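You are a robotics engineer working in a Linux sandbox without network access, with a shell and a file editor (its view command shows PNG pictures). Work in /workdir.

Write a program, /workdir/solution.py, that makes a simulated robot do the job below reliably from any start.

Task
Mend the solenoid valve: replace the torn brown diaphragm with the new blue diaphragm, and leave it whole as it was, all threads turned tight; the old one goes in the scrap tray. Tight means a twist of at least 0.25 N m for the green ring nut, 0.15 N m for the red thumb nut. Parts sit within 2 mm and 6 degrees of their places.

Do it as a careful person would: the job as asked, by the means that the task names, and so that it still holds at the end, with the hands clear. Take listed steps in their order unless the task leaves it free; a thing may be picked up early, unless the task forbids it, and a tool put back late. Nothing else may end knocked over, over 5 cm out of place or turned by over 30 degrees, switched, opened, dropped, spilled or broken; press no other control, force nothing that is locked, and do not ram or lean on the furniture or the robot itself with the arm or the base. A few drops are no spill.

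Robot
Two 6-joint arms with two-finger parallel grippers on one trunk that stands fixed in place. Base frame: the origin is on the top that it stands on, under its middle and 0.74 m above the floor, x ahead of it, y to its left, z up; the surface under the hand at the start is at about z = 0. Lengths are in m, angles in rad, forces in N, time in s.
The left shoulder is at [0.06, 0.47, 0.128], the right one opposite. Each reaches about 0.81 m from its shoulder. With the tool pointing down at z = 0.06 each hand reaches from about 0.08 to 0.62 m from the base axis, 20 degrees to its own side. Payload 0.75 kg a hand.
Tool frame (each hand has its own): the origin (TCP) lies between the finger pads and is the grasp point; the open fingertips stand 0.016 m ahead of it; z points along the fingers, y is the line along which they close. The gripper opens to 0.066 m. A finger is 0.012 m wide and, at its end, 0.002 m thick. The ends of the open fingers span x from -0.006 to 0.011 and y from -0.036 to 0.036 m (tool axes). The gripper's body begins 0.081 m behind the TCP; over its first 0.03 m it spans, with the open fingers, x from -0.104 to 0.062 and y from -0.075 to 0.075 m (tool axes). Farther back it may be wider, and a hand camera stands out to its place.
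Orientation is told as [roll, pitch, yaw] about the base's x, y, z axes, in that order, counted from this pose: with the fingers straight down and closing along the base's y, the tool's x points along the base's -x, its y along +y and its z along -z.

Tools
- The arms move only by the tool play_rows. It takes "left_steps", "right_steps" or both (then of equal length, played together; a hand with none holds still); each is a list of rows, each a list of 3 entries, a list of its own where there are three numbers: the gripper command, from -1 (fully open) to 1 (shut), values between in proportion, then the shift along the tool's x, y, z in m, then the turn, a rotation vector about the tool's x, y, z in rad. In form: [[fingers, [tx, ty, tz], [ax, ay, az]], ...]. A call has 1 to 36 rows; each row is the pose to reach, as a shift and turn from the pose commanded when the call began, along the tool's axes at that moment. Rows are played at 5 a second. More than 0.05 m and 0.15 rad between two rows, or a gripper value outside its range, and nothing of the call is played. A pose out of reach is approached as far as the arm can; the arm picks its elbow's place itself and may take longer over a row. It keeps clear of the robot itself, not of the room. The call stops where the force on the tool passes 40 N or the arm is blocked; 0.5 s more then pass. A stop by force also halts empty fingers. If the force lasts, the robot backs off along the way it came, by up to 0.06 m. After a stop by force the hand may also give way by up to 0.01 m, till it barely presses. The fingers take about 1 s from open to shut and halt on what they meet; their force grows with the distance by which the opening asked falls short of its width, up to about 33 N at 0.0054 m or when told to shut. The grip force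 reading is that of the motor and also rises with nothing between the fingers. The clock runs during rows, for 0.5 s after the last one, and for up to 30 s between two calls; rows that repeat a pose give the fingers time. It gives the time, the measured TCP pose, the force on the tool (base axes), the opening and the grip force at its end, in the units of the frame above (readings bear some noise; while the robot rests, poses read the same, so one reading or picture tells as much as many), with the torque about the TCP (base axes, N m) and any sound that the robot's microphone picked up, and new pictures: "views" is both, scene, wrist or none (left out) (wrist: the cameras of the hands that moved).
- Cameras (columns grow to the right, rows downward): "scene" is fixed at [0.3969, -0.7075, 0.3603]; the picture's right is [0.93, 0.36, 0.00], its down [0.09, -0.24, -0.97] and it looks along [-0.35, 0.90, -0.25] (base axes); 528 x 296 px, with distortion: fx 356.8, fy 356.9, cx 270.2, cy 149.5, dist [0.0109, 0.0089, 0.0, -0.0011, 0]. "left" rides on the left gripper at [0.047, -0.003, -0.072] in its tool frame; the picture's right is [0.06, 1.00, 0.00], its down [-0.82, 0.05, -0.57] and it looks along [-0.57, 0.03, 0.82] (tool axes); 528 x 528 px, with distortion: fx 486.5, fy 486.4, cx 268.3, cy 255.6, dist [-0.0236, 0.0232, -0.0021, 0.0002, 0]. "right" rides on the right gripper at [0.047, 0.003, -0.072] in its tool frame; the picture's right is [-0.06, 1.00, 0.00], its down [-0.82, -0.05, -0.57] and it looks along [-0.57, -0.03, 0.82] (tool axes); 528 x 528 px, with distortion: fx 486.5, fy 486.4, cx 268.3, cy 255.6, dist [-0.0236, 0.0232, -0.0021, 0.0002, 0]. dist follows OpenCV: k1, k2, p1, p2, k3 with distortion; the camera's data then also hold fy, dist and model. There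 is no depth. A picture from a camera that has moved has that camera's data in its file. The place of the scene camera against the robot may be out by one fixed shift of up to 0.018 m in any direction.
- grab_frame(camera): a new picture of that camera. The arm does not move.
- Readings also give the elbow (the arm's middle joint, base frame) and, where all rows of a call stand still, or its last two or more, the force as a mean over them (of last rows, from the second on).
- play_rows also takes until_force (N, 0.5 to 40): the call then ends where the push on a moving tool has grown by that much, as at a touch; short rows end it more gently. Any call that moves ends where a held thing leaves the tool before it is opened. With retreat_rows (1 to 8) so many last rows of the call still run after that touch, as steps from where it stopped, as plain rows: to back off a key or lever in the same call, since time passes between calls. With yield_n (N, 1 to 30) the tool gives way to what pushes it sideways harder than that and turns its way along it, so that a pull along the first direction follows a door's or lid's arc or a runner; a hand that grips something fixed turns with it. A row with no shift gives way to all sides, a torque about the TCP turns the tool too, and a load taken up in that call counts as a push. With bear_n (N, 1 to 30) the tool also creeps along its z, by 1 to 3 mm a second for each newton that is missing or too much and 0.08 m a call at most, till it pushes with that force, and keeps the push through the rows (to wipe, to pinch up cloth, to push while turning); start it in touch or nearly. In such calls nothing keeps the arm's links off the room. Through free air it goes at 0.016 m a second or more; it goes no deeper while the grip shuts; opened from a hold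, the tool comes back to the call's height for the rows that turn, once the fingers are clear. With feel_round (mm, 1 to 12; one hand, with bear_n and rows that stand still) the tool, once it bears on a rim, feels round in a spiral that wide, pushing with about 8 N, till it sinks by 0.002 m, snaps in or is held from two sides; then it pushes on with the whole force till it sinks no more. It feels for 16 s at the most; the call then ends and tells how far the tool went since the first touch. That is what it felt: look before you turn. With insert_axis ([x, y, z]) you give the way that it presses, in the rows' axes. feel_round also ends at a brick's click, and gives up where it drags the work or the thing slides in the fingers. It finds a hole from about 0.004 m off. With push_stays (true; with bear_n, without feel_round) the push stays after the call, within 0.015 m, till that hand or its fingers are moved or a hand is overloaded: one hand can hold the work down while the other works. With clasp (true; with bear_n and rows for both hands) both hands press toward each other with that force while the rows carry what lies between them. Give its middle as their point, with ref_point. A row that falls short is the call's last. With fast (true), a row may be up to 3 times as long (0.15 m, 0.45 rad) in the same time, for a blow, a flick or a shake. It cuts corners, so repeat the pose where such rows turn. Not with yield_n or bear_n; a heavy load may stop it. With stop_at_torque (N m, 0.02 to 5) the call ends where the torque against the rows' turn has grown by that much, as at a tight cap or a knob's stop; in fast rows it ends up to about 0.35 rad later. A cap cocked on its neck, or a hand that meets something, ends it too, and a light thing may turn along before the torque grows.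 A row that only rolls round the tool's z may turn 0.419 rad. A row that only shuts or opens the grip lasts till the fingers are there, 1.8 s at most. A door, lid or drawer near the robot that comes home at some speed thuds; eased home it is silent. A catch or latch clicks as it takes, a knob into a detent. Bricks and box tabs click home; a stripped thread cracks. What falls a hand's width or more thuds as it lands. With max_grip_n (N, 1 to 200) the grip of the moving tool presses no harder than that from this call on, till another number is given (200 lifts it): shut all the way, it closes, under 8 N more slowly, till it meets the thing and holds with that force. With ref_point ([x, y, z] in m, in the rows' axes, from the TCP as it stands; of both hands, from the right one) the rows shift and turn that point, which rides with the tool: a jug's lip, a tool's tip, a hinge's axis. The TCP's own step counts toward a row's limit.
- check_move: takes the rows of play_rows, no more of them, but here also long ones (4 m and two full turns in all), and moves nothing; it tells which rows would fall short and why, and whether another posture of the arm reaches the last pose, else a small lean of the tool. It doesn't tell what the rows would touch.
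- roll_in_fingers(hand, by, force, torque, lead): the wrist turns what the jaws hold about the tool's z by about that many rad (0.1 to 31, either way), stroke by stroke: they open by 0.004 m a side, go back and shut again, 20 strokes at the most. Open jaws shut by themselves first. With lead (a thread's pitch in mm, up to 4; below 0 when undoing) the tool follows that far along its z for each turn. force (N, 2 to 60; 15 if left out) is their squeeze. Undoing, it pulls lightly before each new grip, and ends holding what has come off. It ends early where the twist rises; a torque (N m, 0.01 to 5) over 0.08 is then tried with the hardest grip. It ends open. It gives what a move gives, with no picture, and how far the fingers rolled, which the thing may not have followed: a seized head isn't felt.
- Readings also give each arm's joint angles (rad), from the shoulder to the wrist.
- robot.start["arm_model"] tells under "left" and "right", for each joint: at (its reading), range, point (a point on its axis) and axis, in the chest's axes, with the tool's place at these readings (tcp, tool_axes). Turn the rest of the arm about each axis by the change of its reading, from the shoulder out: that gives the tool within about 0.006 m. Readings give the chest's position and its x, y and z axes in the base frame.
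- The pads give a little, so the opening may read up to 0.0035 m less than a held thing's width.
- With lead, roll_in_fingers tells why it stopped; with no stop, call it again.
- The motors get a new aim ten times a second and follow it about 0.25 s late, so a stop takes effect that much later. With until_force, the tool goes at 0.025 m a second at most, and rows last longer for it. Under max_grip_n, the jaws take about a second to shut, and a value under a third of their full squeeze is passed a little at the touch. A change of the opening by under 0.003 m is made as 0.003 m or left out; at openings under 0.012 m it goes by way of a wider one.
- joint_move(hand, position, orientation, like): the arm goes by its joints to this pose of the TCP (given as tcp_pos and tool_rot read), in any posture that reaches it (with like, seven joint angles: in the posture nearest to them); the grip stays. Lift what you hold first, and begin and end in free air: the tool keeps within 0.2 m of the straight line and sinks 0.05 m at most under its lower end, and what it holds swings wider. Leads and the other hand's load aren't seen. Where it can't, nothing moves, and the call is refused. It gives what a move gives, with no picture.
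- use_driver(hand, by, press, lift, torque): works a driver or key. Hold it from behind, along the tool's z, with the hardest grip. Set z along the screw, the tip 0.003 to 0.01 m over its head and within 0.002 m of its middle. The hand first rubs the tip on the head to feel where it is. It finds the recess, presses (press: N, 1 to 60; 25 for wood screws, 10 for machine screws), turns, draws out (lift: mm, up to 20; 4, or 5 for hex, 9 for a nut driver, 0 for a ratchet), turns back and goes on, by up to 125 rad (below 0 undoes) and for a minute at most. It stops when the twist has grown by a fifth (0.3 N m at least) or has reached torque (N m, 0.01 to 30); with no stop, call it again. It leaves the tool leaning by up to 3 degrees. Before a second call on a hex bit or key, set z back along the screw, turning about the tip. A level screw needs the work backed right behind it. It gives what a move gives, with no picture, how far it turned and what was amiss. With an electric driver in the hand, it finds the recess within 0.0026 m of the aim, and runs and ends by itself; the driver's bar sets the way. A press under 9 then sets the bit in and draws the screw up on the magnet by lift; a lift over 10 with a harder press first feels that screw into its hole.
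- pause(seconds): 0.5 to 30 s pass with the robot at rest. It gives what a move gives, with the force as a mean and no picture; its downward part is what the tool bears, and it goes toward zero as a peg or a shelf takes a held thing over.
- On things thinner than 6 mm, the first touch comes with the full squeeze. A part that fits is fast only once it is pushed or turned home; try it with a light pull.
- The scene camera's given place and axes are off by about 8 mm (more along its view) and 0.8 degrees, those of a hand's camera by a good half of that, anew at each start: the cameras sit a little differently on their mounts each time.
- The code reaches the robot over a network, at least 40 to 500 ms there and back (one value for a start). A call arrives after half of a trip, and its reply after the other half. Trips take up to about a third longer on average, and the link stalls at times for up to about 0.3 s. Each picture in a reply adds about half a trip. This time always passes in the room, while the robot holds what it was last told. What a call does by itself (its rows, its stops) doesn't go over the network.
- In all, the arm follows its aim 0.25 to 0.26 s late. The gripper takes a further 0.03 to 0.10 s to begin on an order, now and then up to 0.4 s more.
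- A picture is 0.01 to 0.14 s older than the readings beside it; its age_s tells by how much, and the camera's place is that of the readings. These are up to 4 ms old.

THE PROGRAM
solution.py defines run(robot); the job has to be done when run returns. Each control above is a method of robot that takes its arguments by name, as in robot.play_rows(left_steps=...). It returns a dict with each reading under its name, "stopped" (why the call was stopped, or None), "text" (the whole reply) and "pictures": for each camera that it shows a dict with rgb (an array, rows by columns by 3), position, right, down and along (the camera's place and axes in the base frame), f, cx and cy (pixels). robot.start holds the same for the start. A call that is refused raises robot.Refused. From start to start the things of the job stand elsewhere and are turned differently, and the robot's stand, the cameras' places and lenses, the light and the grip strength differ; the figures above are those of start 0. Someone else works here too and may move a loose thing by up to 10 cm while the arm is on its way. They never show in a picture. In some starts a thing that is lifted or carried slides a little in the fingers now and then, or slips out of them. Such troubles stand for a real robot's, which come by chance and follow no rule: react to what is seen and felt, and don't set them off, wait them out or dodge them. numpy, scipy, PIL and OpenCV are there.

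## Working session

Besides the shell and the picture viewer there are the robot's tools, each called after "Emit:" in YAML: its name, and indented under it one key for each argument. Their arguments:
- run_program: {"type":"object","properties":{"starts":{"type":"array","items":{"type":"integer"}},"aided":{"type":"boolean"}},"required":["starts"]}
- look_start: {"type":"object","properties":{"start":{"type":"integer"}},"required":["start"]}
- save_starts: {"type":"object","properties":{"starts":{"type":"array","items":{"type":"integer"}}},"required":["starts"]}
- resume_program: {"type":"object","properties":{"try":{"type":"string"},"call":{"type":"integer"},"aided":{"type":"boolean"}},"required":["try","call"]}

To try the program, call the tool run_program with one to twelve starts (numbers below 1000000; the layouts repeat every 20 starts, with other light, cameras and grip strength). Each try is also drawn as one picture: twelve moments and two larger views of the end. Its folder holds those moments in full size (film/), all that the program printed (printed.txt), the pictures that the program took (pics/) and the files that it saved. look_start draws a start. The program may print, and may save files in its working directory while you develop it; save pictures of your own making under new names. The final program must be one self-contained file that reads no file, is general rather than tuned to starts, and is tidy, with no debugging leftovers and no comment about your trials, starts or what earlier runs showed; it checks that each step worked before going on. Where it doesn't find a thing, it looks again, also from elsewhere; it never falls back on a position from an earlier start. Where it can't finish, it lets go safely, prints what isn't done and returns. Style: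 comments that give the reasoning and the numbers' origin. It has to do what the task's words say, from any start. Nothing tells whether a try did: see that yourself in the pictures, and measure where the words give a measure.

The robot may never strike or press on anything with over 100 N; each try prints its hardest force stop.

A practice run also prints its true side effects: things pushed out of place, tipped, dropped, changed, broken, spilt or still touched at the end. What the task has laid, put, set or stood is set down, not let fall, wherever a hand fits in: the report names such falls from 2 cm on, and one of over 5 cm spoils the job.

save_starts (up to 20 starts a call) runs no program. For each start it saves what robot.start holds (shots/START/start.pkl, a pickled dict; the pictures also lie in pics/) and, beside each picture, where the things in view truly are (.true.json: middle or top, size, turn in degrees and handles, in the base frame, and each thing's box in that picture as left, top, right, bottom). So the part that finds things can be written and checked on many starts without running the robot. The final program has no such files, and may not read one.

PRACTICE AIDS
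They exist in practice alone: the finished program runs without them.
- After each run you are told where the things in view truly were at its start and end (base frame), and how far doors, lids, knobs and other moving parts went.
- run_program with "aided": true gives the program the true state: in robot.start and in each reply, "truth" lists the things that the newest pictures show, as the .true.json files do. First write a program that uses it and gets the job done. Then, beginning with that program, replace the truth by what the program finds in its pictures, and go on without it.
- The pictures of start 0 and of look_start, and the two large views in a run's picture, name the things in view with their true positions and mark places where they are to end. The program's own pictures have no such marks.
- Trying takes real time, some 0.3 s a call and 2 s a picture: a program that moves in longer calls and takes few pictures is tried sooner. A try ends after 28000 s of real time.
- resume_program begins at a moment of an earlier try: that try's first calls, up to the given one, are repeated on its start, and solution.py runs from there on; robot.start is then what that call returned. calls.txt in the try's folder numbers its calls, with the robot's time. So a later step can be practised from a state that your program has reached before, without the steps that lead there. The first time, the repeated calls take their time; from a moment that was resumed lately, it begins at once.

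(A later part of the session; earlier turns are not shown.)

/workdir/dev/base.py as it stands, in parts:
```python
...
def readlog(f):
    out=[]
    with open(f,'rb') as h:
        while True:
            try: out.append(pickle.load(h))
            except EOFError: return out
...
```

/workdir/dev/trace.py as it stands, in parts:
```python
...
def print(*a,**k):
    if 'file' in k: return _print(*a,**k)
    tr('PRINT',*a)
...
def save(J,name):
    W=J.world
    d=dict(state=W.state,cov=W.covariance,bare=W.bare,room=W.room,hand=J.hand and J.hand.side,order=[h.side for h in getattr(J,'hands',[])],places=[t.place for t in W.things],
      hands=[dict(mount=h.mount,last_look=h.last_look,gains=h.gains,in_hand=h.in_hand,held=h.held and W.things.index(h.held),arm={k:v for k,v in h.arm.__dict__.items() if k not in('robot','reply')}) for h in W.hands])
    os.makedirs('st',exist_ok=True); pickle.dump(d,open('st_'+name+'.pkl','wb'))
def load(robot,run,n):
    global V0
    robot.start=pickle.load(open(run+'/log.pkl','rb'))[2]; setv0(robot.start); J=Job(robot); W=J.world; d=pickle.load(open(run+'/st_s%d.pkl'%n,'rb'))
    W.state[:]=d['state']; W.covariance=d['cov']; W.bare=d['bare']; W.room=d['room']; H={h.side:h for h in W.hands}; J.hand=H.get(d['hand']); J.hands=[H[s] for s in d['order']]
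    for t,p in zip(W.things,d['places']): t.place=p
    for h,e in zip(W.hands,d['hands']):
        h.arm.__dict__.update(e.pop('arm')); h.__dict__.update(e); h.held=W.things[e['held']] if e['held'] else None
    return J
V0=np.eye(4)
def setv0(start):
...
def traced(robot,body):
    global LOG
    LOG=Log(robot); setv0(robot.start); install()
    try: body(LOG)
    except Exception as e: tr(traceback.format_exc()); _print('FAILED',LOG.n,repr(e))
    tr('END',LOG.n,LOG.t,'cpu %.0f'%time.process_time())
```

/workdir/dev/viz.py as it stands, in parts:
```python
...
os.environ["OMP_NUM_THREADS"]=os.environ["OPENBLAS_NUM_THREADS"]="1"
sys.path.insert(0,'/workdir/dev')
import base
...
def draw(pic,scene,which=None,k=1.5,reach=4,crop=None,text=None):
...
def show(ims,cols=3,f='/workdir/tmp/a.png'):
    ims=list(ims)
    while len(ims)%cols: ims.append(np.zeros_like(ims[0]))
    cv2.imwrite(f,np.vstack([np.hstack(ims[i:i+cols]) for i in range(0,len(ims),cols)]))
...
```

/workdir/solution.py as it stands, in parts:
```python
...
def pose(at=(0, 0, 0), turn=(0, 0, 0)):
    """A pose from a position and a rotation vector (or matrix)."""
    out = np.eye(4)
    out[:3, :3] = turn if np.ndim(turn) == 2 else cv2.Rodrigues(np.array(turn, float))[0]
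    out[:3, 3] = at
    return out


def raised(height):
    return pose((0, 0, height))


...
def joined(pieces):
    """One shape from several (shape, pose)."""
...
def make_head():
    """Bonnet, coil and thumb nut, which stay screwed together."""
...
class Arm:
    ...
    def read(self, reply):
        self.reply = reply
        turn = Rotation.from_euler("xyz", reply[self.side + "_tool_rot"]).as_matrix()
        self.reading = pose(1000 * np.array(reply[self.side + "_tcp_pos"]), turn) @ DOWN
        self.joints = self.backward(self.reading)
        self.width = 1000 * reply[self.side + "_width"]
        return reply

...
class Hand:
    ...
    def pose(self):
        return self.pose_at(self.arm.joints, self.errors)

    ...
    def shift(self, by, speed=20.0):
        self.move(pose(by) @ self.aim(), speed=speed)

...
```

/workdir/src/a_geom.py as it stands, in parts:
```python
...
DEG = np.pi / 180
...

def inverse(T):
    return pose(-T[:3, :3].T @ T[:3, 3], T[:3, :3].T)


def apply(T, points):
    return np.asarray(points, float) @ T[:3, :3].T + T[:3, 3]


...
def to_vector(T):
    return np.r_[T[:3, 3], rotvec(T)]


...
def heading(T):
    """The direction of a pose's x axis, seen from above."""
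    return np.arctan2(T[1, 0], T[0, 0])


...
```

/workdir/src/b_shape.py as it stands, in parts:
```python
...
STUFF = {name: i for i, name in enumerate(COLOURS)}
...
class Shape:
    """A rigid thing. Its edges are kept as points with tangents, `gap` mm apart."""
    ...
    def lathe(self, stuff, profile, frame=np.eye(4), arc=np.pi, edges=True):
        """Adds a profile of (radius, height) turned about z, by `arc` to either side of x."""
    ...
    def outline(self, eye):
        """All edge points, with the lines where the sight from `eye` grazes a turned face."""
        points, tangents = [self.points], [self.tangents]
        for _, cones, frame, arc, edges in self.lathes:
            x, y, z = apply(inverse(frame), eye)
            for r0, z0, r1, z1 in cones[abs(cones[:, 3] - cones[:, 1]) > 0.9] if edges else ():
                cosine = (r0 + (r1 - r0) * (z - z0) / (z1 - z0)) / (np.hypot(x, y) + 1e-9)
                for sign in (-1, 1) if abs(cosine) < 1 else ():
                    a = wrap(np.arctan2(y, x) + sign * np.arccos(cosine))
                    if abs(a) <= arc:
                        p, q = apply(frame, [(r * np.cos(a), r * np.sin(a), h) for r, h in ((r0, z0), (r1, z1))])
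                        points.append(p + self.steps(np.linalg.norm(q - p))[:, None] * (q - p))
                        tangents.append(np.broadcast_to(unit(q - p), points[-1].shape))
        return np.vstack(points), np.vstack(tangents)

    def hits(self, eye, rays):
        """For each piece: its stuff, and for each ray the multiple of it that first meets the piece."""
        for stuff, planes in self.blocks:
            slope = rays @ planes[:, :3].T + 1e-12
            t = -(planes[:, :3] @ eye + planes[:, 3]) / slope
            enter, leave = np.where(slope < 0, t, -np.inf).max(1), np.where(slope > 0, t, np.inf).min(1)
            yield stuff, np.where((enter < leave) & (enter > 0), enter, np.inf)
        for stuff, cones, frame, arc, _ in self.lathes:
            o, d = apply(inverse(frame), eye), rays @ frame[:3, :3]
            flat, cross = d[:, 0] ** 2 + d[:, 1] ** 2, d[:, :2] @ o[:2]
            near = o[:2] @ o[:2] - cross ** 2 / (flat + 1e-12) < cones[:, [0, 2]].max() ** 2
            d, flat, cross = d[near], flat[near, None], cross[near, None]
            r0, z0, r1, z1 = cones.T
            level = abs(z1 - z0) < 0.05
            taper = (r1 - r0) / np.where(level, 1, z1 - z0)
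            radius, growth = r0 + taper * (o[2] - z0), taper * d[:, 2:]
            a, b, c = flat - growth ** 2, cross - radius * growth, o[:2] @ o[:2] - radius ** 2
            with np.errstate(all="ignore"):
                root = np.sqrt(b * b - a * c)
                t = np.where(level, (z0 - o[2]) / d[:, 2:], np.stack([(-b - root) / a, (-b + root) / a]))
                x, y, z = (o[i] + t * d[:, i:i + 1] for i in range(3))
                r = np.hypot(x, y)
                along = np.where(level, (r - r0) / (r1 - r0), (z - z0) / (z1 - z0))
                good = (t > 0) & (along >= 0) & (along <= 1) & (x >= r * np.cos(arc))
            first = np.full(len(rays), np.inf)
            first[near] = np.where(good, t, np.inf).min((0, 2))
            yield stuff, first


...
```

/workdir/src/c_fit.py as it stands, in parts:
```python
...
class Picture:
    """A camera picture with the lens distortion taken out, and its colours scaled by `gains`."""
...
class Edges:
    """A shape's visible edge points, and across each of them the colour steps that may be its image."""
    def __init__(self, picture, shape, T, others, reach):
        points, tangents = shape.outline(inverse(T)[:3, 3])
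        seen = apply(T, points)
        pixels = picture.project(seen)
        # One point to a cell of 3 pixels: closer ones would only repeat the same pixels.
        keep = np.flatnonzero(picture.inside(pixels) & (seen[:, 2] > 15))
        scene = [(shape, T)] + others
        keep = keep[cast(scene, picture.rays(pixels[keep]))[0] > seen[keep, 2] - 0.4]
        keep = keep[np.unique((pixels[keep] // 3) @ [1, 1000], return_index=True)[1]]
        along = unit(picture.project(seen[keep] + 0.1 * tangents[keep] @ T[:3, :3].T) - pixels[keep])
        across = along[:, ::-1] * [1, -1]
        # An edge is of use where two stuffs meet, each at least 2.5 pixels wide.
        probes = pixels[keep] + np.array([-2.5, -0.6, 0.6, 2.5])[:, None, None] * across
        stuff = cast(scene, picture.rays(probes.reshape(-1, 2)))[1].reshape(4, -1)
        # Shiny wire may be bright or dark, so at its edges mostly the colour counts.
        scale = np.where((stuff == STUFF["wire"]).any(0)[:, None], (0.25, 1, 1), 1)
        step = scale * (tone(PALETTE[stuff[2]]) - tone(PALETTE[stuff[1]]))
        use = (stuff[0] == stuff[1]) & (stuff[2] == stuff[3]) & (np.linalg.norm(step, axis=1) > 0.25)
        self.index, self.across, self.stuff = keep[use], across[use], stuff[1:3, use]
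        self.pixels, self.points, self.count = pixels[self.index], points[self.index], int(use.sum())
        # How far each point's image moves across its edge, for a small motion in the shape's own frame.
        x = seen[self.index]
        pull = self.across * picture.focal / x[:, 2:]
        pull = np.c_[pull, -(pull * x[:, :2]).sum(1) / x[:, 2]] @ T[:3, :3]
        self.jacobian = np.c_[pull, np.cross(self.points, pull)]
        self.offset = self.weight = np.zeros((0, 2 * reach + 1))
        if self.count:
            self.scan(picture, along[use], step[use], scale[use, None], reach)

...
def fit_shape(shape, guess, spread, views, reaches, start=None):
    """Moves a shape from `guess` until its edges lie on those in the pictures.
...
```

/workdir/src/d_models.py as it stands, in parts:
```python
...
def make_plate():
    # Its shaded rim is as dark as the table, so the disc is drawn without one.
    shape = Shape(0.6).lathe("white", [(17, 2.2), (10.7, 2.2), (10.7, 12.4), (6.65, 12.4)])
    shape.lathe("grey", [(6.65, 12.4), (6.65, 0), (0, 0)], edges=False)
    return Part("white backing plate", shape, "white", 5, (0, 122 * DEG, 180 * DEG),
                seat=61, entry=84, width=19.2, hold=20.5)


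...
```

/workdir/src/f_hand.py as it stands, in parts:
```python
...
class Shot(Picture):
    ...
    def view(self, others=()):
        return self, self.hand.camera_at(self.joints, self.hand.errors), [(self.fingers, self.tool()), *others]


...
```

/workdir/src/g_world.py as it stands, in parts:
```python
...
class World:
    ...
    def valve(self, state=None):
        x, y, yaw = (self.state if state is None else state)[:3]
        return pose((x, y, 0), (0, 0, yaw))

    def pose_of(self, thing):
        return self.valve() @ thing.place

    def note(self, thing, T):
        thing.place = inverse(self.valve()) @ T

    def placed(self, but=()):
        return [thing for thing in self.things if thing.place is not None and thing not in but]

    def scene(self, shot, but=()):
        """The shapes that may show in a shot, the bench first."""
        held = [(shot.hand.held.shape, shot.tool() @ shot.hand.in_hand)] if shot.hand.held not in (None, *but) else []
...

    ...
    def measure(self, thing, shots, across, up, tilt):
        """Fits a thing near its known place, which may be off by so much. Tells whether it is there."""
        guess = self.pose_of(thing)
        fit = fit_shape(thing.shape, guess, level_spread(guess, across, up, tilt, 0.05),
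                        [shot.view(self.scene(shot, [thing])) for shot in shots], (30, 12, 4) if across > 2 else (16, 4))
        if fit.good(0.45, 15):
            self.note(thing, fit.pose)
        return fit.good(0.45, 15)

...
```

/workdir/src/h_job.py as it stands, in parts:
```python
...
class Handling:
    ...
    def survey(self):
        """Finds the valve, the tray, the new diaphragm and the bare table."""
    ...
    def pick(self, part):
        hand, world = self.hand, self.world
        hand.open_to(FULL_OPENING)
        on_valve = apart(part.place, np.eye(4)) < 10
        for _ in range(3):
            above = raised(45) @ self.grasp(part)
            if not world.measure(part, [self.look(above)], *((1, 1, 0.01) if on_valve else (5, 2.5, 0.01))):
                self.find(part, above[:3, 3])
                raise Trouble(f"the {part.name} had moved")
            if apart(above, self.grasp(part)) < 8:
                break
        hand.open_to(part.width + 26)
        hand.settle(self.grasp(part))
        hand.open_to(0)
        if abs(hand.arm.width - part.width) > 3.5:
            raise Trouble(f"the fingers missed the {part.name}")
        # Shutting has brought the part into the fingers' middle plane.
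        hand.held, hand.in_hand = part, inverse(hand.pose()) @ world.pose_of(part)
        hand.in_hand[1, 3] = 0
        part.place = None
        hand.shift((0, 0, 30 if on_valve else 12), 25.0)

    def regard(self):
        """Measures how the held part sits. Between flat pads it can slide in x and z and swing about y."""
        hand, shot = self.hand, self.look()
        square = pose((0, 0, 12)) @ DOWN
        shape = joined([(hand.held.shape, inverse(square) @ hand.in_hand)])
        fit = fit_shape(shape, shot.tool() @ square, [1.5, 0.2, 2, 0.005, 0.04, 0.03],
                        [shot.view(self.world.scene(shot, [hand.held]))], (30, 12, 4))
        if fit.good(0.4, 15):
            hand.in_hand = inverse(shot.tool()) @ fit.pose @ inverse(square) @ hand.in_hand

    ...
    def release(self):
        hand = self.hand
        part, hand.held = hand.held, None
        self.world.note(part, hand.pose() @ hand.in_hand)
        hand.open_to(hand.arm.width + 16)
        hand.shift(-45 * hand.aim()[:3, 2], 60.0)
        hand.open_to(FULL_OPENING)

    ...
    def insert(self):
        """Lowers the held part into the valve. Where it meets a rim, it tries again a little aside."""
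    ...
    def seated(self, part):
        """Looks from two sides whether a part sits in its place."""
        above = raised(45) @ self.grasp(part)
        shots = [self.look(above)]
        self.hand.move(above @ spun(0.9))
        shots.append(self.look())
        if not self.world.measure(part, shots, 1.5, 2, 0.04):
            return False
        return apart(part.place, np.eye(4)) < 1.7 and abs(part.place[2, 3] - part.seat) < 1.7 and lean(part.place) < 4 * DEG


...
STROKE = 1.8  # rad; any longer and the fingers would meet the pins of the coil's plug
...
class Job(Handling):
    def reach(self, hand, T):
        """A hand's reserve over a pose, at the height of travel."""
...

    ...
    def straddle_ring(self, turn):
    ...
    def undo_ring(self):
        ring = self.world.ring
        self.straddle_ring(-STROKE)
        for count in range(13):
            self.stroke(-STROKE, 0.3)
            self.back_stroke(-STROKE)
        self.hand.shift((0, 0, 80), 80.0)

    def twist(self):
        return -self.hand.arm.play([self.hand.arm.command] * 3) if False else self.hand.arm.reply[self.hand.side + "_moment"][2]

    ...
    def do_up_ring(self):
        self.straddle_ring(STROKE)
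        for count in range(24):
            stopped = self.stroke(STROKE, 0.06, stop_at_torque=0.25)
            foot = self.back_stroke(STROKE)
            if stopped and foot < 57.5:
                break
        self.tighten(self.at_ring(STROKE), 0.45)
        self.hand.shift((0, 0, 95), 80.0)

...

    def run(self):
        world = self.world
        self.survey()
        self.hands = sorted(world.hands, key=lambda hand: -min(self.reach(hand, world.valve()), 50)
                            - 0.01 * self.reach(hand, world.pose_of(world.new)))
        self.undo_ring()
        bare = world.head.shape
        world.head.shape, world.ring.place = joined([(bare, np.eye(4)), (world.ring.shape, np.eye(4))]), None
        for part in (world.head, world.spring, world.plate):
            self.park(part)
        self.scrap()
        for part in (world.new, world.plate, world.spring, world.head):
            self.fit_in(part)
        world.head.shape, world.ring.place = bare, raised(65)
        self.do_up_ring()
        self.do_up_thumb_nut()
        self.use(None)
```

```bash
cd /workdir && cat > dev/fv.py <<'E'
"fv.py run id id ... : draws logged fits"
from viz import *
def loadfits(run):
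    run=run if os.path.isdir(run) else glob.glob('/workdir/runs/'+run+'*')[0]
    L=readlog(run+'/log.pkl'); SH={}; F={}
    for kind,i,d in readlog(run+'/fits.pkl'):
        if kind=='shape': SH[i]=Shape(); SH[i].__dict__.update(d)
        else: F[i]=d
    def get(i):
        d=dict(F[i]); d['shape']=SH[d['shape']]; d['n']=d['views'][0][0]; d['truth']={t['name']:t for t in L[d['n']][2].get('truth',[])}
        d['views']=[(Picture(L[n][2]['pictures'][h],g),c,[(SH[s],T) for s,T in o]) for n,h,g,c,o in d['views']]; return d
    return F,get,L
def drawfit(d,key='pose',k=0.9,v=0,crop=None,text=''):
    p,c,o=d['views'][v]
    return draw(p,[(s,inverse(c)@T) for s,T in [(d['shape'],d[key])]+o],[0],k=k,crop=crop,text='%s %s n%d %.2f'%(text,d['tag'],d['n'],d['score']))
if __name__=='__main__':
    F,get,L=loadfits(sys.argv[1]); A=sys.argv[2:]; k=0.9 if len(A)<=6 else 0.68
    show([draw(Picture(*L[int(a[1:])][2]['pictures'].values()),[],k=k,text=a) if a[0]=='n' else drawfit(get(int(a.strip('g'))),'guess' if 'g' in a else 'pose',k,text=a) for a in A],min(3,len(A)) if len(A)<=6 else 4)
E
grep -v "valve head True" runs/032_start3/trace.txt | awk '/cal/{c++; if(c>12&&c%3)next}1' | cut -c1-150 | head -62
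```

```text
25   cal left #1 0.92/343 [-0.3 -0.2  7.7] [ 2.8 -0.9  0. ] valve [187.   41.8]
25   cal left #2 0.97/446 [ 1.3  2.1 -1.1] [ 0.2 -0.3 -0. ] valve [183.6  43.4]
25   cal right #3 0.91/309 [ 0.1 -6.6 -8.8] [-1.1 -1.2  4.9] valve [201.6  48.9]
25   cal right #4 0.89/412 [0.3 7.8 0.8] [0.1 0.  0. ] valve [198.7  49.6]
25 == undo_ring t 34.4 right cpu 23
29   cal left #5 0.99/313 [-0.3  0.4 -0.6] [-0.   0.1 -0.1] valve [198.6  49.5]
31   cal left #6 0.79/343 [ 0.7 -0.9  0.3] [ 0.1 -0.1  0.1] valve [198.5  49.5]
33   cal left #7 0.78/249 [-0.3 -0.4 -0.2] [ 0.  0. -0.] valve [198.4  49.5]
42  settle [-0.3 -0.2  0.3]
49   cal left #8 0.78/149 [-0.3  0.4  0.2] [ 0.  0. -0.] valve [198.5  49.2]
49  measure green ring nut True #9 0.54/153 200.1 50.4 56.9 yaw -90 lean 0.3 TRUE 200 50 foot 57 yaw 13 tilt 0
55   cal left #11 0.79/135 [ 0.1 -0.1  0.2] [0.  0.  0.1] valve [198.5  49.3]
55  measure green ring nut True #12 0.58/114 199.9 50.4 57.7 yaw -90 lean 0.1 TRUE 200 50 foot 58 yaw 115 tilt 0
60   cal left #14 0.81/141 [-0.  -0.1 -0.1] [-0.   0.1  0.1] valve [198.5  49.3]
60  measure green ring nut True #15 0.61/109 199.9 50.3 58.4 yaw -90 lean 0.2 TRUE 200 50 foot 59 yaw -142 tilt 0
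66   cal left #17 0.71/168 [ 0.2 -0.  -0. ] [ 0.  -0.  -0.1] valve [198.6  49.3]
66  measure green ring nut True #18 0.56/124 200.0 50.4 59.7 yaw -90 lean 0.1 TRUE 200 50 foot 59 yaw -40 tilt 0
72   cal left #20 0.84/145 [ 0.   0.2 -0. ] [ 0.1  0.  -0. ] valve [198.5  49.2]
72  measure green ring nut True #21 0.57/122 200.0 50.3 60.3 yaw -90 lean 0.0 TRUE 200 50 foot 60 yaw 63 tilt 0
77  measure green ring nut True #24 0.53/118 200.0 50.3 61.3 yaw -90 lean 0.1 TRUE 200 50 foot 61 yaw 166 tilt 0
84  measure green ring nut True #27 0.66/122 200.0 50.3 62.1 yaw -90 lean 0.1 TRUE 200 50 foot 62 yaw -92 tilt 0
92   cal left #29 0.85/144 [ 0.  -0.1 -0. ] [-0.  0.  0.] valve [198.5  49.1]
92  measure green ring nut True #30 0.55/124 200.1 50.4 62.8 yaw -90 lean 0.0 TRUE 200 50 foot 63 yaw 10 tilt 0
99  measure green ring nut True #33 0.63/132 199.9 50.5 63.5 yaw -90 lean 0.0 TRUE 200 50 foot 64 yaw 112 tilt 0
105  measure green ring nut True #36 0.60/117 200.0 50.3 64.4 yaw -90 lean 0.1 TRUE 200 50 foot 65 yaw -145 tilt 0
111   cal left #38 0.75/166 [ 0.  -0.1 -0.1] [ 0.  -0.  -0.1] valve [198.5  49.2]
111  measure green ring nut True #39 0.58/129 199.9 50.5 65.1 yaw -90 lean 0.2 TRUE 200 50 foot 65 yaw -42 tilt 0
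117  measure green ring nut True #42 0.56/127 200.3 50.4 65.3 yaw -90 lean 0.1 TRUE 200 50 foot 65 yaw 60 tilt 0
124  measure green ring nut True #45 0.55/135 200.2 50.5 65.0 yaw -90 lean 0.1 TRUE 200 50 foot 65 yaw 163 tilt 0
125 == park valve head t 190.0 left cpu 28
125 == pick valve head t 190.0 left cpu 28
128   cal left #47 0.96/341 [ 0.2  0.  -0.1] [-0.1 -0.   0. ] valve [198.6  49. ]
138  settle [ 0.4 -0.5  0.2]
140 == set_down [ 85. 135.   0.] t 211.1 left cpu 28
142  regard #50 0.64/335 [-0.3  0.2 57. ] [ 0.5 -0.2] w 30.5 87.6 137.7 36.8 yaw -90 lean 0.4 TRUE 87 138 foot 36 yaw -90 tilt 0
146  press True [-0.2 -0.5  0.1] [1.1, -2.6, 9.8] TRUE 88 136 foot 0 yaw -90 tilt 0
150 == park spring t 224.2 left cpu 29
150 == pick spring t 224.2 left cpu 29
153   cal left #53 0.93/519 [-0.3  0.3 -0.3] [-0.1  0.1 -0. ] valve [197.8  50. ]
153  measure spring True #54 1.00/53 200.0 49.9 73.2 yaw -90 lean 0.1 TRUE 200 50 foot 74 yaw -90 tilt 0
163  settle [0.2 0.8 0.4]
165 == set_down [ 95. 225.   0.] t 245.0 left cpu 29
167  regard #55 0.71/21 [-2.1  0.1 17.9] [-0.1 -0.1] w 15.7 98.6 226.1 39.2 yaw -90 lean 0.3 TRUE 99 227 foot 40 yaw -90 tilt 0
171  press True [-0.8 -0.8 -0.9] [2.0, -2.3, 20.8] TRUE 99 227 foot 0 yaw -90 tilt 0
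175  measure spring False #57 0.00/0 99.1 225.7 -0.9 yaw -90 lean 0.1 TRUE 99 227 foot 0 yaw -90 tilt 0
175 == pick spring t 258.3 left cpu 30
178  measure spring False #59 0.00/0 99.1 225.7 -0.9 yaw -90 lean 0.1 TRUE 99 227 foot 0 yaw -90 tilt 0
178 == find spring [ 94.23 224.    63.07] t 261.0 left cpu 30
181   cal left #60 0.93/319 [ 0.  -0.  -0.4] [ 0.   0.1 -0.1] valve [197.9  50. ]
193   cal left #63 0.94/485 [0.5 0.4 0. ] [ 0.   0.  -0.1] valve [197.7  50.6]
205   cal left #66 0.95/383 [-0.8 -0.4 -0.6] [-0.1  0.1 -0. ] valve [197.8  50.9]
214   cal left #69 0.93/603 [ 0.4  0.4 -0.2] [ 0. -0. -0.] valve [197.8  50.8]
227   cal right #72 0.95/518 [-0.3  0.2  0.6] [-0.1 -0.   0. ] valve [198.1  51.1]
239   cal right #75 0.92/133 [-1.2  0.2  1.8] [ 0.1  0.2 -0. ] valve [197.2  50.8]
248   cal right #78 0.80/84 [ 0.6 -0.7 -0.1] [-0.  -0.   0.1] valve [197.1  50.8]
PRINT Trying again, as the spring is not to be found
  File "solution.py", line 1386, in traced
    try: body(LOG)
         ~~~~^^^^^
  File "solution.py", line 1389, in <lambda>
    def run(robot): traced(robot,lambda r:Job(r).run())
                                          ~~~~~~~~~~^^
```

```bash
cd /workdir && sed -i 's/scale = np.where((stuff == STUFF\["wire"\]).any(0)\[:, None\], (0.25, 1, 1), 1)/scale = np.where((stuff == STUFF["wire"]).any(0)[:, None], (0.4, 1.6, 1.6), 1)/' src/c_fit.py && cd dev && python3 fv.py 032 21 50 54 55 57 60
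```

```text
(no output)
```

View /workdir/tmp/a.png

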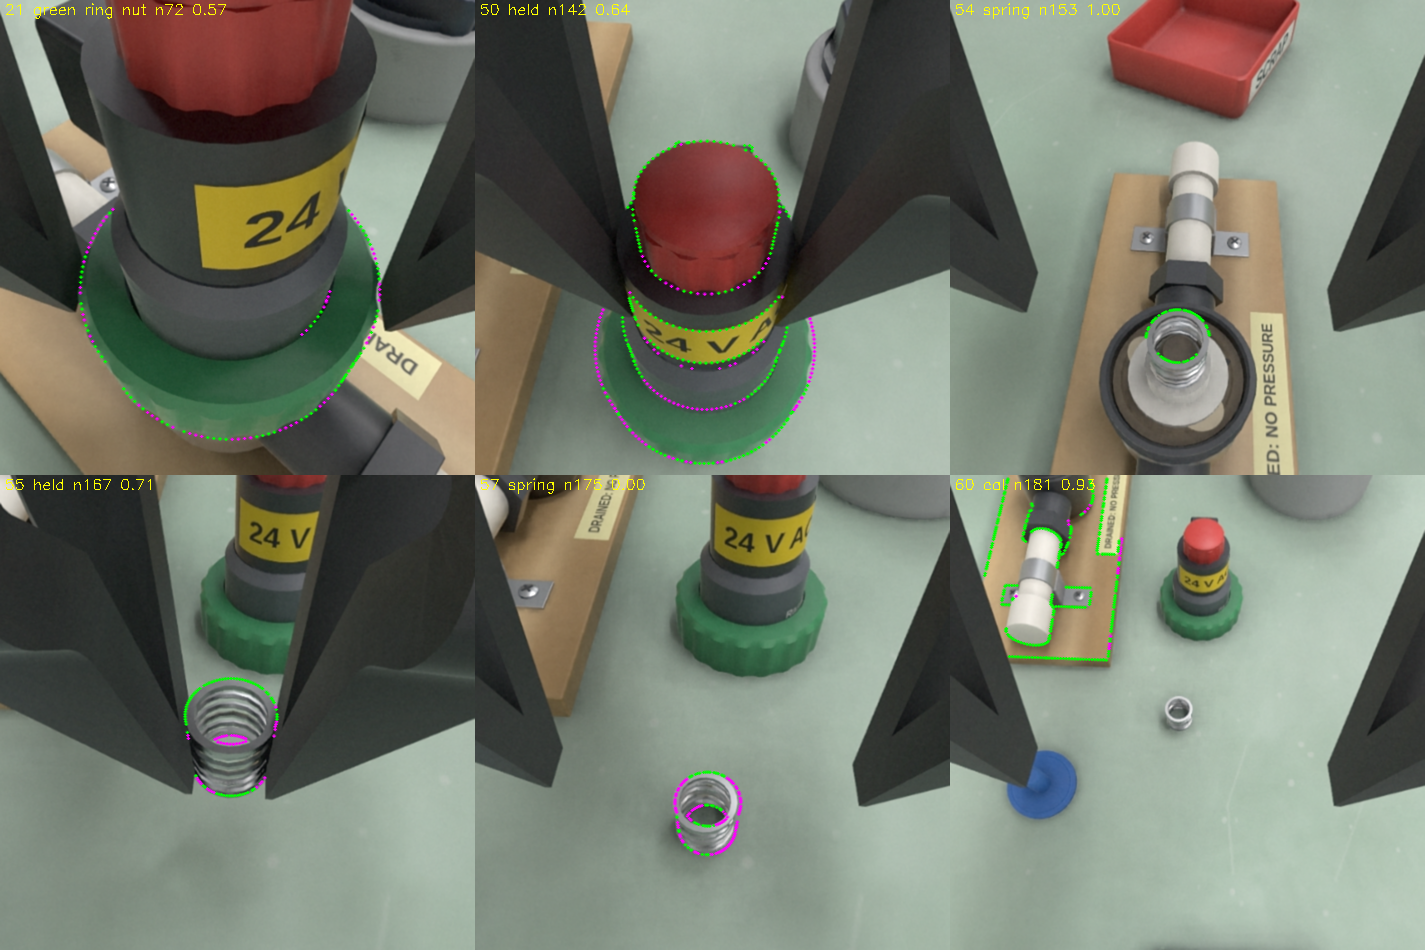

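```bash
cd /workdir && cat > dev/ed.py <<'E'
def sub(f,a,b):
    f='/workdir/src/'+f if '/' not in f else f
    s=open(f).read(); assert s.count(a)==1,(f,s.count(a),a); open(f,'w').write(s.replace(a,b))
def between(f,a,b,new):
    f='/workdir/src/'+f if '/' not in f else f
    s=open(f).read(); i=s.index(a); j=s.index(b,i+1) if b else len(s); open(f,'w').write(s[:i]+new+s[j:])
E
cat > mk <<'E'
#!/bin/bash
# mk            -> traced whole run;  mk run state step [last] -> resume
cd /workdir
if [ -z "$1" ]; then cat src/*.py dev/trace.py dev/main.py > solution.py
else cat src/*.py dev/trace.py > solution.py; cat >> solution.py <<F
def run(robot):
    def body(r):
        J=load(r,'$(ls -d /workdir/runs/$1* | head -1)',$2)
        for _,step,*a in J.steps()[$3:$4]: step(*a)
    traced(robot,body)
F
fi
python3 -m py_compile solution.py
E
chmod +x mk; cd dev; python3 - <<'E'
from ed import *
between('h_job.py','    def run(self):',None,'''    def prepare(self):
        """Ranks the hands: the first works on the valve. Where both could, it is the one by the new diaphragm."""
        world = self.world
        self.survey()
        self.hands = sorted(world.hands, key=lambda hand: -min(self.reach(hand, world.valve()), 50)
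                            - 0.01 * self.reach(hand, world.pose_of(world.new)))

    def steps(self):
        world = self.world
        stack = (world.head, world.spring, world.plate)
        return [("find the things", self.prepare),
                ("undo the ring nut", self.undo_ring),
                *((f"take out the {part.name}", self.park, part) for part in stack),
                ("put the torn diaphragm in the scrap tray", self.scrap),
                *((f"fit the {part.name}", self.fit_in, part) for part in (world.new, *stack[::-1])),
                ("tighten the ring nut", self.do_up_ring),
                ("tighten the thumb nut", self.do_up_thumb_nut),
                ("take the hands away", self.use, None)]

    def run(self):
        for _, step, *arguments in self.steps():
            step(*arguments)


''')
sub('h_job.py','''        self.hand.shift((0, 0, 80), 80.0)
''','''        self.hand.shift((0, 0, 80), 80.0)
        ring.place = None
        self.world.slide_ring(self.world.head, 4)
''')
sub('h_job.py','''        self.straddle_ring(STROKE)
''','''        self.world.head.shape, self.world.ring.place = make_head().shape, raised(self.world.ring.entry)
        self.straddle_ring(STROKE)
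''')
sub('h_job.py','''        part.place = None
        hand.shift''','''        part.place = None
        world.slide_ring(part, -5)
        hand.shift''')
sub('h_job.py','''        self.world.note(part, hand.pose() @ hand.in_hand)
''','''        self.world.note(part, hand.pose() @ hand.in_hand)
        self.world.slide_ring(part, 4 if part.place[2, 3] > 50 else 0)
''')
sub('g_world.py','''    def placed(self''','''    def slide_ring(self, part, height):
        """Once undone, the ring nut rides on the head, this high over its foot, and counts to its shape."""
        if part is self.head:
            part.shape = joined([(make_head().shape, np.eye(4)), (self.ring.shape, raised(height))])

    def placed(self''')
E
cd ..; ./mk 032 150 3; sed -i "s/^        for _,step,\*a in J.steps/        J.world.slide_ring(J.world.head,0)\n&/" solution.py
python3 - <<'E'
import sys; sys.path.insert(0,'/workdir/dev')
from ed import *
sub('/workdir/dev/trace.py',"    return J\n","    if W.ring.place is None: W.slide_ring(W.head,-5 if W.head.place is None else 4 if W.head.place[2,3]>50 else 0)\n    return J\n")
sub('/workdir/dev/trace.py',"os.makedirs('st',exist_ok=True); ","")
E
```

```text
(no output)
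```

Emit:
resume_program:
  try: "runs/032_start3"
  call: 150
  aided: true

```text
start 3: the program ran to its end; ended at 545 s after 240 calls; force stops 0; side effects: tv diaphragm is still touched; picture: runs/033_start3/film.png
truly, at the start (base frame, m): new blue diaphragm middle [0.185, 0.276, 0.013], turned -102.0 degrees; grey valve bonnet middle [0.2, 0.05, 0.097], turned -90.0 degrees; solenoid coil middle [0.2, 0.041, 0.11], turned -90.0 degrees; green ring nut middle [0.2, 0.05, 0.065], turned -90.0 degrees; red thumb nut middle [0.2, 0.05, 0.13], turned -90.0 degrees; scrap tray top [0.198, -0.231, 0.004], turned -113.0 degrees; leaflet middle [0.457, 0.063, 0.133], turned -80.0 degrees; scrap tray middle [0.198, -0.231, 0.018], turned -113.0 degrees
truly, at the end (base frame, m): new blue diaphragm middle [0.2, 0.05, 0.105], turned -105.0 degrees; white backing plate middle [0.247, 0.328, 0.007], turned -90.0 degrees; grey valve bonnet middle [0.087, 0.136, 0.036], turned -90.0 degrees; solenoid coil middle [0.087, 0.127, 0.049], turned -90.0 degrees; green ring nut middle [0.087, 0.136, 0.009], turned 163.0 degrees; red thumb nut middle [0.087, 0.136, 0.069], turned -90.0 degrees; torn brown diaphragm middle [0.198, -0.231, 0.017], turned -88.0 degrees; scrap tray top [0.198, -0.231, 0.004], turned -113.0 degrees; leaflet middle [0.457, 0.063, 0.133], turned -80.0 degrees; scrap tray middle [0.198, -0.231, 0.018], turned -113.0 degrees
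FAILED 240 Trouble('the new blue diaphragm does not go in')
```

```bash
cd /workdir && grep -v " cal \|settle" runs/033_start3/trace.txt | cut -c1-140 | head -48
```

```text
0 == park spring t 0 left cpu 1
0 == pick spring t 0 left cpu 1
3  measure spring True #2 0.96/54 200.0 49.9 73.1 yaw -90 lean 0.1 TRUE 200 50 foot 74 yaw -90 tilt 0
10 == set_down [ 95. 225.   0.] t 238.6 left cpu 1
12  regard #3 0.87/124 [-1.4  0.2 18.8] [ 2.7 -0.3] w 15.9 98.0 223.8 38.5 yaw -90 lean 3.4 TRUE 98 226 foot 40 yaw -90 tilt 1
16  press True [-1.   0.  -1.1] [0.1, -2.7, 11.1] TRUE 99 228 foot 0 yaw -90 tilt 2
20  measure spring True #5 0.83/128 99.6 226.8 -1.8 yaw -90 lean 0.5 TRUE 99 228 foot 0 yaw -90 tilt 0
20 == park white backing plate t 251.9 left cpu 2
20 == pick white backing plate t 251.9 left cpu 2
23  measure white backing plate True #7 1.00/157 199.8 49.6 60.1 yaw -90 lean 0.2 TRUE 200 50 foot 61 yaw -90 tilt 0
30 == set_down [245. 330.   0.] t 266.8 left cpu 2
32  regard #9 0.49/204 [ 1.4 -0.1 17.1] [-0.1 -0.4] w 19.2 252.1 330.7 39.9 yaw -90 lean 0.6 TRUE 251 330 foot 38 yaw -90 tilt 0
36  press True [ 2.5 -1.   1.6] [0.0, -0.3, 25.6] TRUE 253 328 foot 0 yaw -90 tilt 0
40  measure white backing plate True #11 0.98/189 246.6 327.0 -0.2 yaw -90 lean 0.2 TRUE 247 328 foot 0 yaw -90 tilt 0
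40 == scrap t 281.2 left cpu 3
41 == pick torn brown diaphragm t 285.5 right cpu 3
44  measure torn brown diaphragm True #13 0.98/156 200.0 51.3 58.0 yaw -90 lean 0.7 TRUE 200 51 foot 58 yaw -90 tilt 0
59  measure scrap tray True #15 0.95/82 197.8 -230.1 -2.1 yaw -114 lean 0.4 TRUE 198 -231 foot 0 yaw -113 tilt 0
59 == set_down [ 199.89 -228.96    4.  ] t 312.9 right cpu 3
61  regard #17 0.30/132 [ 0.2  0.  20.3] [-0.7  0.1] w 8.6 196.7 -229.3 42.2 yaw -90 lean 0.2 TRUE 197 -232 foot 42 yaw -88 tilt 0
65  press True [-0.9  1.6 -0.1] [0.0, -0.3, 15.6] TRUE 198 -231 foot 4 yaw -88 tilt 0
70  measure scrap tray True #19 0.93/148 198.1 -229.9 -1.5 yaw -114 lean 0.3 TRUE 198 -231 foot 0 yaw -113 tilt 0
70  measure torn brown diaphragm True #20 1.00/125 198.1 -229.9 3.9 yaw -89 lean 0.0 TRUE 198 -231 foot 4 yaw -88 tilt 0
70 == fit_in new blue diaphragm t 327.8 right cpu 4
71 == pick new blue diaphragm t 331.8 left cpu 4
74  measure new blue diaphragm True #22 1.00/164 185.5 275.2 0.5 yaw -1 lean 0.3 TRUE 185 276 foot 0 yaw -102 tilt 0
81 == insert t 346.4 left cpu 4
83  regard #24 0.34/136 [ 0.   0.  21.4] [-0.5 -0.2] w 8.6 200.1 52.4 97.0 yaw -1 lean 0.0 TRUE 200 52 foot 97 yaw -103 tilt 0
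98  regard #26 0.21/124 [ 0.   0.  21.4] [-0.5 -0.2] w 8.6 200.0 50.2 68.4 yaw -1 lean 0.3 TRUE 200 50 foot 69 yaw -103 tilt 0
101  press True [-0.3  1.  -0.6] [1.5, -3.8, 10.7] TRUE 200 50 foot 58 yaw -103 tilt 0
108  measure new blue diaphragm True #29 0.73/336 200.2 50.6 63.7 yaw -1 lean 1.0 TRUE 200 50 foot 58 yaw -103 tilt 0
108 == pick new blue diaphragm t 381.9 left cpu 6
111  measure new blue diaphragm True #31 0.74/170 199.9 50.6 64.4 yaw -1 lean 0.8 TRUE 200 50 foot 58 yaw -103 tilt 0
118 == insert t 396.6 left cpu 6
120  regard #33 0.30/130 [ 0.   0.  20.8] [ 0.5 -0.4] w 8.6 199.5 51.1 98.2 yaw -1 lean 0.1 TRUE 200 51 foot 92 yaw -103 tilt 1
125  regard #35 0.11/140 [ 0.   0.  20.8] [ 0.5 -0.4] w 8.6 200.1 49.6 68.4 yaw -1 lean 0.2 TRUE 200 49 foot 62 yaw -103 tilt 0
127  press False [ 0.  -0.6  6.6] [2.7, -6.9, 19.9] TRUE 200 49 foot 58 yaw -103 tilt 0
129  regard #37 0.29/129 [ 0.   0.  20.8] [ 0.5 -0.4] w 8.6 198.4 51.7 96.7 yaw -1 lean 0.4 TRUE 198 51 foot 90 yaw -103 tilt 1
134  regard #39 0.09/137 [ 0.   0.  20.8] [ 0.5 -0.4] w 8.6 200.5 50.4 68.3 yaw -1 lean 0.1 TRUE 201 50 foot 62 yaw -103 tilt 0
136  press False [0.1 0.3 6.5] [0.1, 2.3, 11.0] TRUE 201 50 foot 58 yaw -103 tilt 0
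138  regard #41 0.28/130 [ 0.   0.  20.8] [ 0.5 -0.4] w 8.6 199.8 51.3 97.0 yaw -1 lean 0.5 TRUE 200 51 foot 90 yaw -103 tilt 1
153  regard #43 0.31/136 [ 0.   0.  20.8] [ 0.5 -0.4] w 8.6 199.3 49.4 69.6 yaw -1 lean 0.1 TRUE 199 49 foot 63 yaw -103 tilt 0
155  press False [ 1.4 -0.1  6.8] [1.8, -4.6, 14.1] TRUE 200 49 foot 58 yaw -105 tilt 2
157  regard #45 0.28/126 [ 0.   0.  20.8] [ 0.5 -0.4] w 8.6 198.4 50.6 95.6 yaw -1 lean 0.4 TRUE 198 50 foot 89 yaw -105 tilt 1
162  regard #47 0.15/143 [ 0.   0.  20.8] [ 0.5 -0.4] w 8.6 201.2 49.5 68.6 yaw -1 lean 0.2 TRUE 201 49 foot 62 yaw -105 tilt 1
164  press False [0.6 0.2 6.2] [0.7, -5.3, 16.0] TRUE 201 50 foot 58 yaw -104 tilt 2
166  regard #49 0.20/126 [ 0.   0.  20.8] [ 0.5 -0.4] w 8.6 199.9 50.3 96.6 yaw -1 lean 0.5 TRUE 200 50 foot 91 yaw -105 tilt 1
171  regard #51 0.07/136 [ 0.   0.  20.8] [ 0.5 -0.4] w 8.6 200.0 50.7 68.3 yaw -1 lean 0.0 TRUE 200 51 foot 63 yaw -104 tilt 0
```

```bash
cd /workdir/dev && python3 fv.py 033 9g 17g 24g 26g 29g 29 3 5
```

```text
(no output)
```

View /workdir/tmp/a.png

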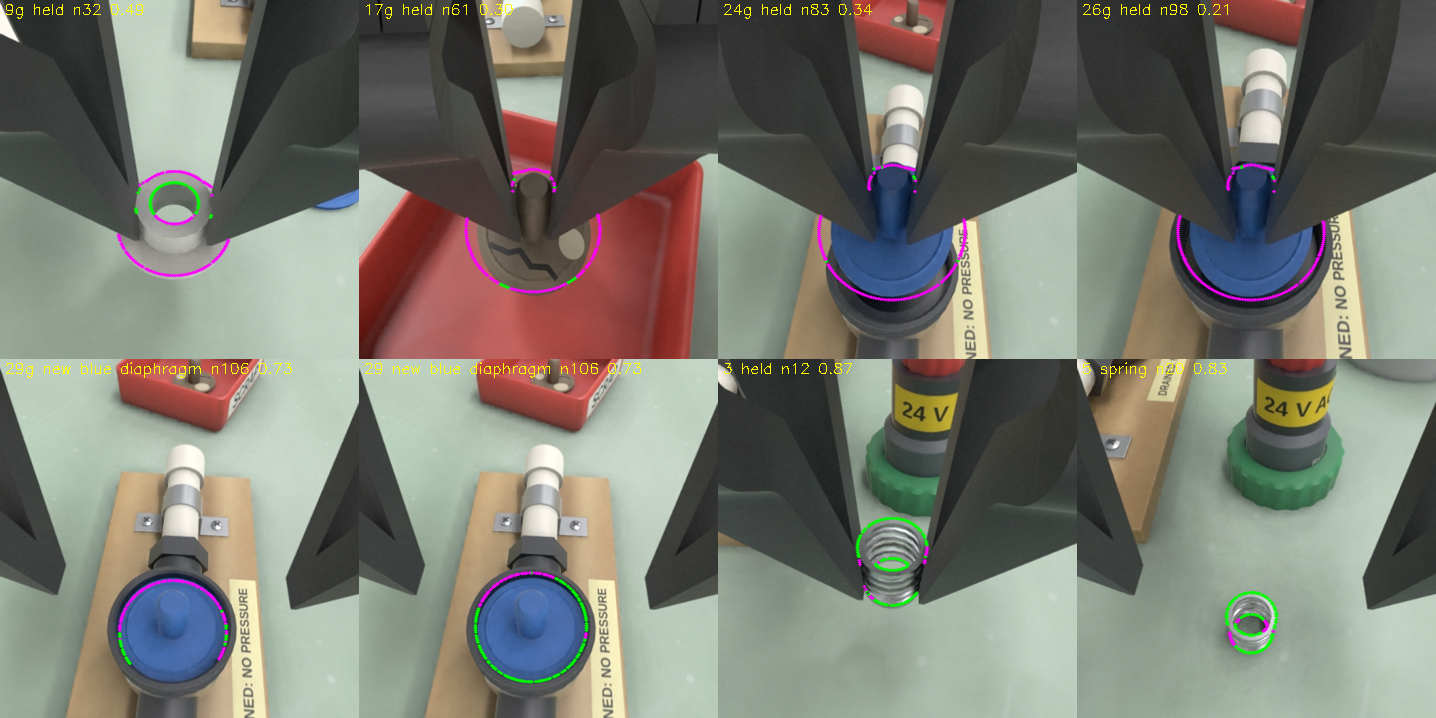

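```bash
cd /workdir/dev && python3 - <<'E'
from ed import *
sub('b_shape.py','x, y, z = apply(inverse(frame), eye)','x, y, z = apply(inverse(frame), eye)')
sub('b_shape.py','o, d = apply(inverse(frame), eye), rays @ frame[:3, :3]','o, d = apply(inverse(frame), eye), rays @ inverse(frame)[:3, :3].T')
sub('a_geom.py','''def inverse(T):
    return pose(-T[:3, :3].T @ T[:3, 3], T[:3, :3].T)
''','''def inverse(T):
    return np.linalg.inv(T)
''')
between('c_fit.py','        # Shiny wire may','        step = scale','''        # Shiny wire and shaded white may be brighter or darker than the table; there mostly the colour counts.
        pale = (stuff == STUFF["wire"]).any(0) | (stuff == STUFF["white"]).any(0) & (stuff == STUFF["table"]).any(0)
        scale = np.where(pale[:, None], (0.4, 1.6, 1.6), 1)
''')
between('d_models.py',"    # Its shaded rim","    shape.lathe(\"grey\", [(6.65",'''    shape = Shape(0.6).lathe("white", [(6.65, 0), (17, 0), (17, 2.2), (10.7, 2.2), (10.7, 12.4), (6.65, 12.4)])
''')
sub('d_models.py','''    shape.lathe("grey", [(6.65, 12.4), (6.65, 0), (0, 0)], edges=False)
''','''    shape.lathe("wire", [(6.65, 12.4), (6.65, 0)], edges=False)
''')
E
cat > sq.py <<'E'
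from fv import *
np.set_printoptions(precision=2,suppress=True,linewidth=200)
F,get,L=loadfits('033'); ims=[]
for i in (17,24,26,33):
    d=get(i); p,c,o=d['views'][0]; out=[]
    for s in np.arange(0.72,1.01,0.01):
        e=Edges(p,joined([(d['shape'],np.diag([1,s,1,1]))]),inverse(c)@d['guess'],[(a,inverse(c)@T) for a,T in o],4)
        out.append((e.weight*np.exp(-0.5*(e.offset/2)**2)).max(1).mean())
    s=0.72+0.01*np.argmax(out); d['shape']=joined([(d['shape'],np.diag([1,s,1,1]))])
    f=fit_shape(d['shape'],d['guess'],d['spread'],d['views'],d['reaches']); d['pose'],d['score']=f.pose,f.score
    print(i,s,max(out),f.score,to_vector(inverse(d['guess'])@f.pose)/[1,1,1,DEG,DEG,DEG]); ims.append(drawfit(d,k=1.4,crop=(130,220,260,240)))
for i in (7,9,11,20):
    d=get(i)
    if i!=20:
        T=d['shape'].lathes[0][2]; d['shape']=joined([(make_plate().shape,T)])
    f=fit_shape(d['shape'],d['guess'],d['spread'],d['views'],d['reaches']); print(i,f.score,to_vector(inverse(d['guess'])@f.pose)/[1,1,1,DEG,DEG,DEG],f.pose[:3,3]-d['pose'][:3,3]); d['pose'],d['score']=f.pose,f.score
    ims.append(drawfit(d,k=1.4,crop=(130,240,260,240)))
show(ims,4)
E
python3 sq.py
```

```text
17 0.87 0.3213980391870304 0.841726618705036 [-0.42 -0.23 -2.91 -0.06 -3.64  0.42]
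24 0.82 0.39189054318850197 0.8955223880597015 [ 0.3  -0.06  1.27  0.08 -0.06 -1.54]
26 0.83 0.35455330412957287 0.8759124087591241 [ 0.49 -0.01  1.03 -0.05 -0.07 -1.33]
33 0.82 0.338512931126919 0.937007874015748 [ 0.45 -0.07 -4.84  0.02  1.71 -1.87]
7 1.0 [ 0.39 -0.16 -0.82  0.08 -0.12  0.  ] [0.01 0.01 0.04]
9 0.8292682926829268 [-0.34  0.01  0.18  0.03 -0.35  0.  ] [ 0.19 -1.25 -1.89]
11 0.9825581395348837 [ 1.97 -7.69 -1.52 -0.2   0.38  0.07] [-0.01 -0.04  0.14]
20 1.0 [ 1.5   0.4  -0.03  0.04 -0.2   0.  ] [-0.    0.01 -0.02]
```

View /workdir/tmp/a.png

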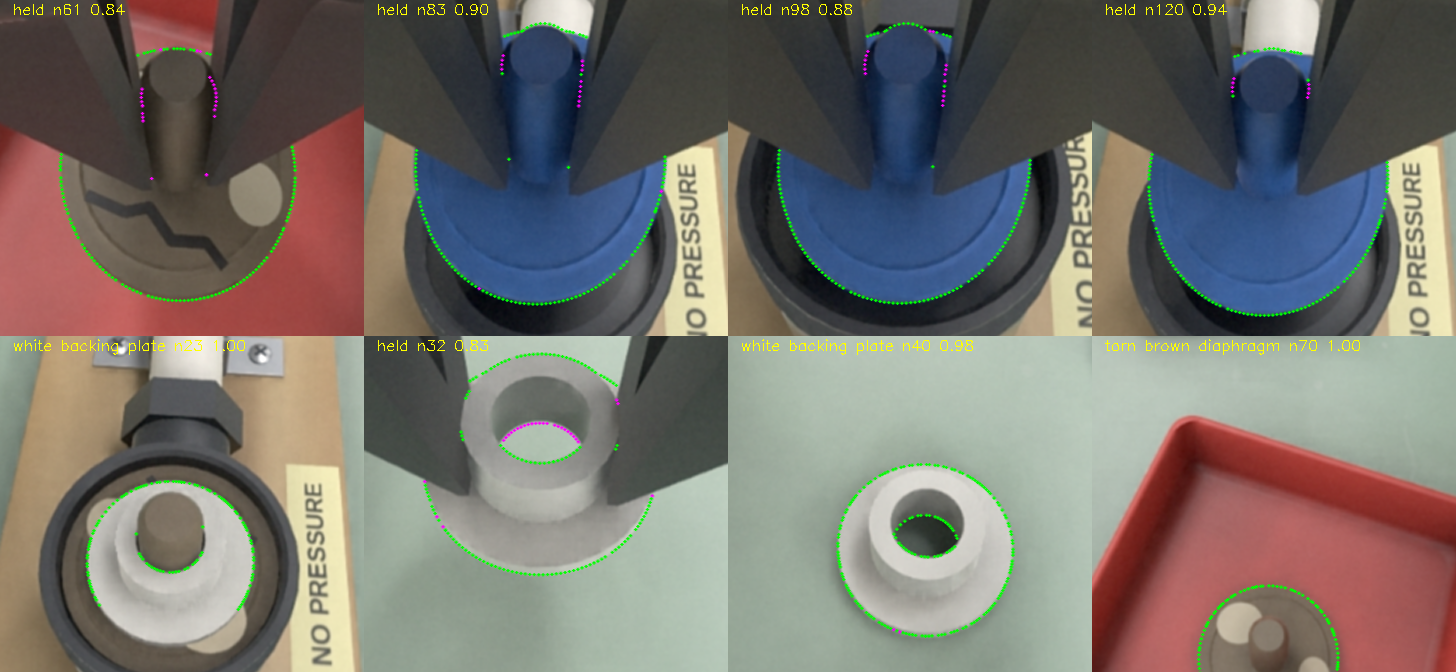

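```bash
cd /workdir/dev && python3 - <<'E'
from ed import *
sub('h_job.py','''        shape = joined([(hand.held.shape, inverse(square) @ hand.in_hand)])
''','''        # Gripped rubber looks squashed as a whole, as much as its 12 mm stem; the pads give another 1.4 mm.
        squash = min((hand.arm.width + 1.4) / 12, 1) if hand.held in (self.world.old, self.world.new) else 1
        shape = joined([(hand.held.shape, np.diag([1, squash, 1, 1]) @ inverse(square) @ hand.in_hand)])
''')
sub('g_world.py','''                        [shot.view(self.scene(shot, [thing])) for shot in shots], (30, 12, 4) if across > 2 else (16, 4))
''','''                        [shot.view(self.scene(shot, [thing])) for shot in shots],
                        (30, 12, 4) if across > 2 else (16, 4) if up > 1 else (6, 4))
''')
sub('h_job.py','''        if not self.world.measure(part, shots, 1.5, 2, 0.04):''','''        part.place = pose((0, 0, part.seat), (0, 0, heading(part.place)))
        if not self.world.measure(part, shots, 1, 0.7, 0.02):''')
E
cd ..; ./mk 033 70 6
```

```text
(no output)
```

Emit:
resume_program:
  try: "runs/033_start3"
  call: 220
  aided: true

```text
start 3: the program ran to its end; ended at 328 s after 0 calls; force stops 0; side effects: none; picture: runs/034_start3/film.png
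truly, at the start (base frame, m): new blue diaphragm middle [0.185, 0.276, 0.013], turned -102.0 degrees; grey valve bonnet middle [0.2, 0.05, 0.097], turned -90.0 degrees; solenoid coil middle [0.2, 0.041, 0.11], turned -90.0 degrees; green ring nut middle [0.2, 0.05, 0.065], turned -90.0 degrees; red thumb nut middle [0.2, 0.05, 0.13], turned -90.0 degrees; scrap tray top [0.198, -0.231, 0.004], turned -113.0 degrees; leaflet middle [0.457, 0.063, 0.133], turned -80.0 degrees; scrap tray middle [0.198, -0.231, 0.018], turned -113.0 degrees
truly, at the end (base frame, m): new blue diaphragm middle [0.185, 0.276, 0.013], turned -102.0 degrees; white backing plate middle [0.247, 0.328, 0.007], turned -90.0 degrees; valve spring middle [0.099, 0.228, 0.01], turned -90.0 degrees; grey valve bonnet middle [0.087, 0.136, 0.036], turned -90.0 degrees; solenoid coil middle [0.087, 0.127, 0.049], turned -90.0 degrees; green ring nut middle [0.087, 0.136, 0.009], turned 163.0 degrees; red thumb nut middle [0.087, 0.136, 0.069], turned -90.0 degrees; torn brown diaphragm middle [0.198, -0.231, 0.017], turned -88.0 degrees; scrap tray top [0.198, -0.231, 0.004], turned -113.0 degrees; scrap tray middle [0.198, -0.231, 0.018], turned -113.0 degrees; leaflet middle [0.457, 0.063, 0.133], turned -80.0 degrees
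FAILED 0 KeyError('right')
```

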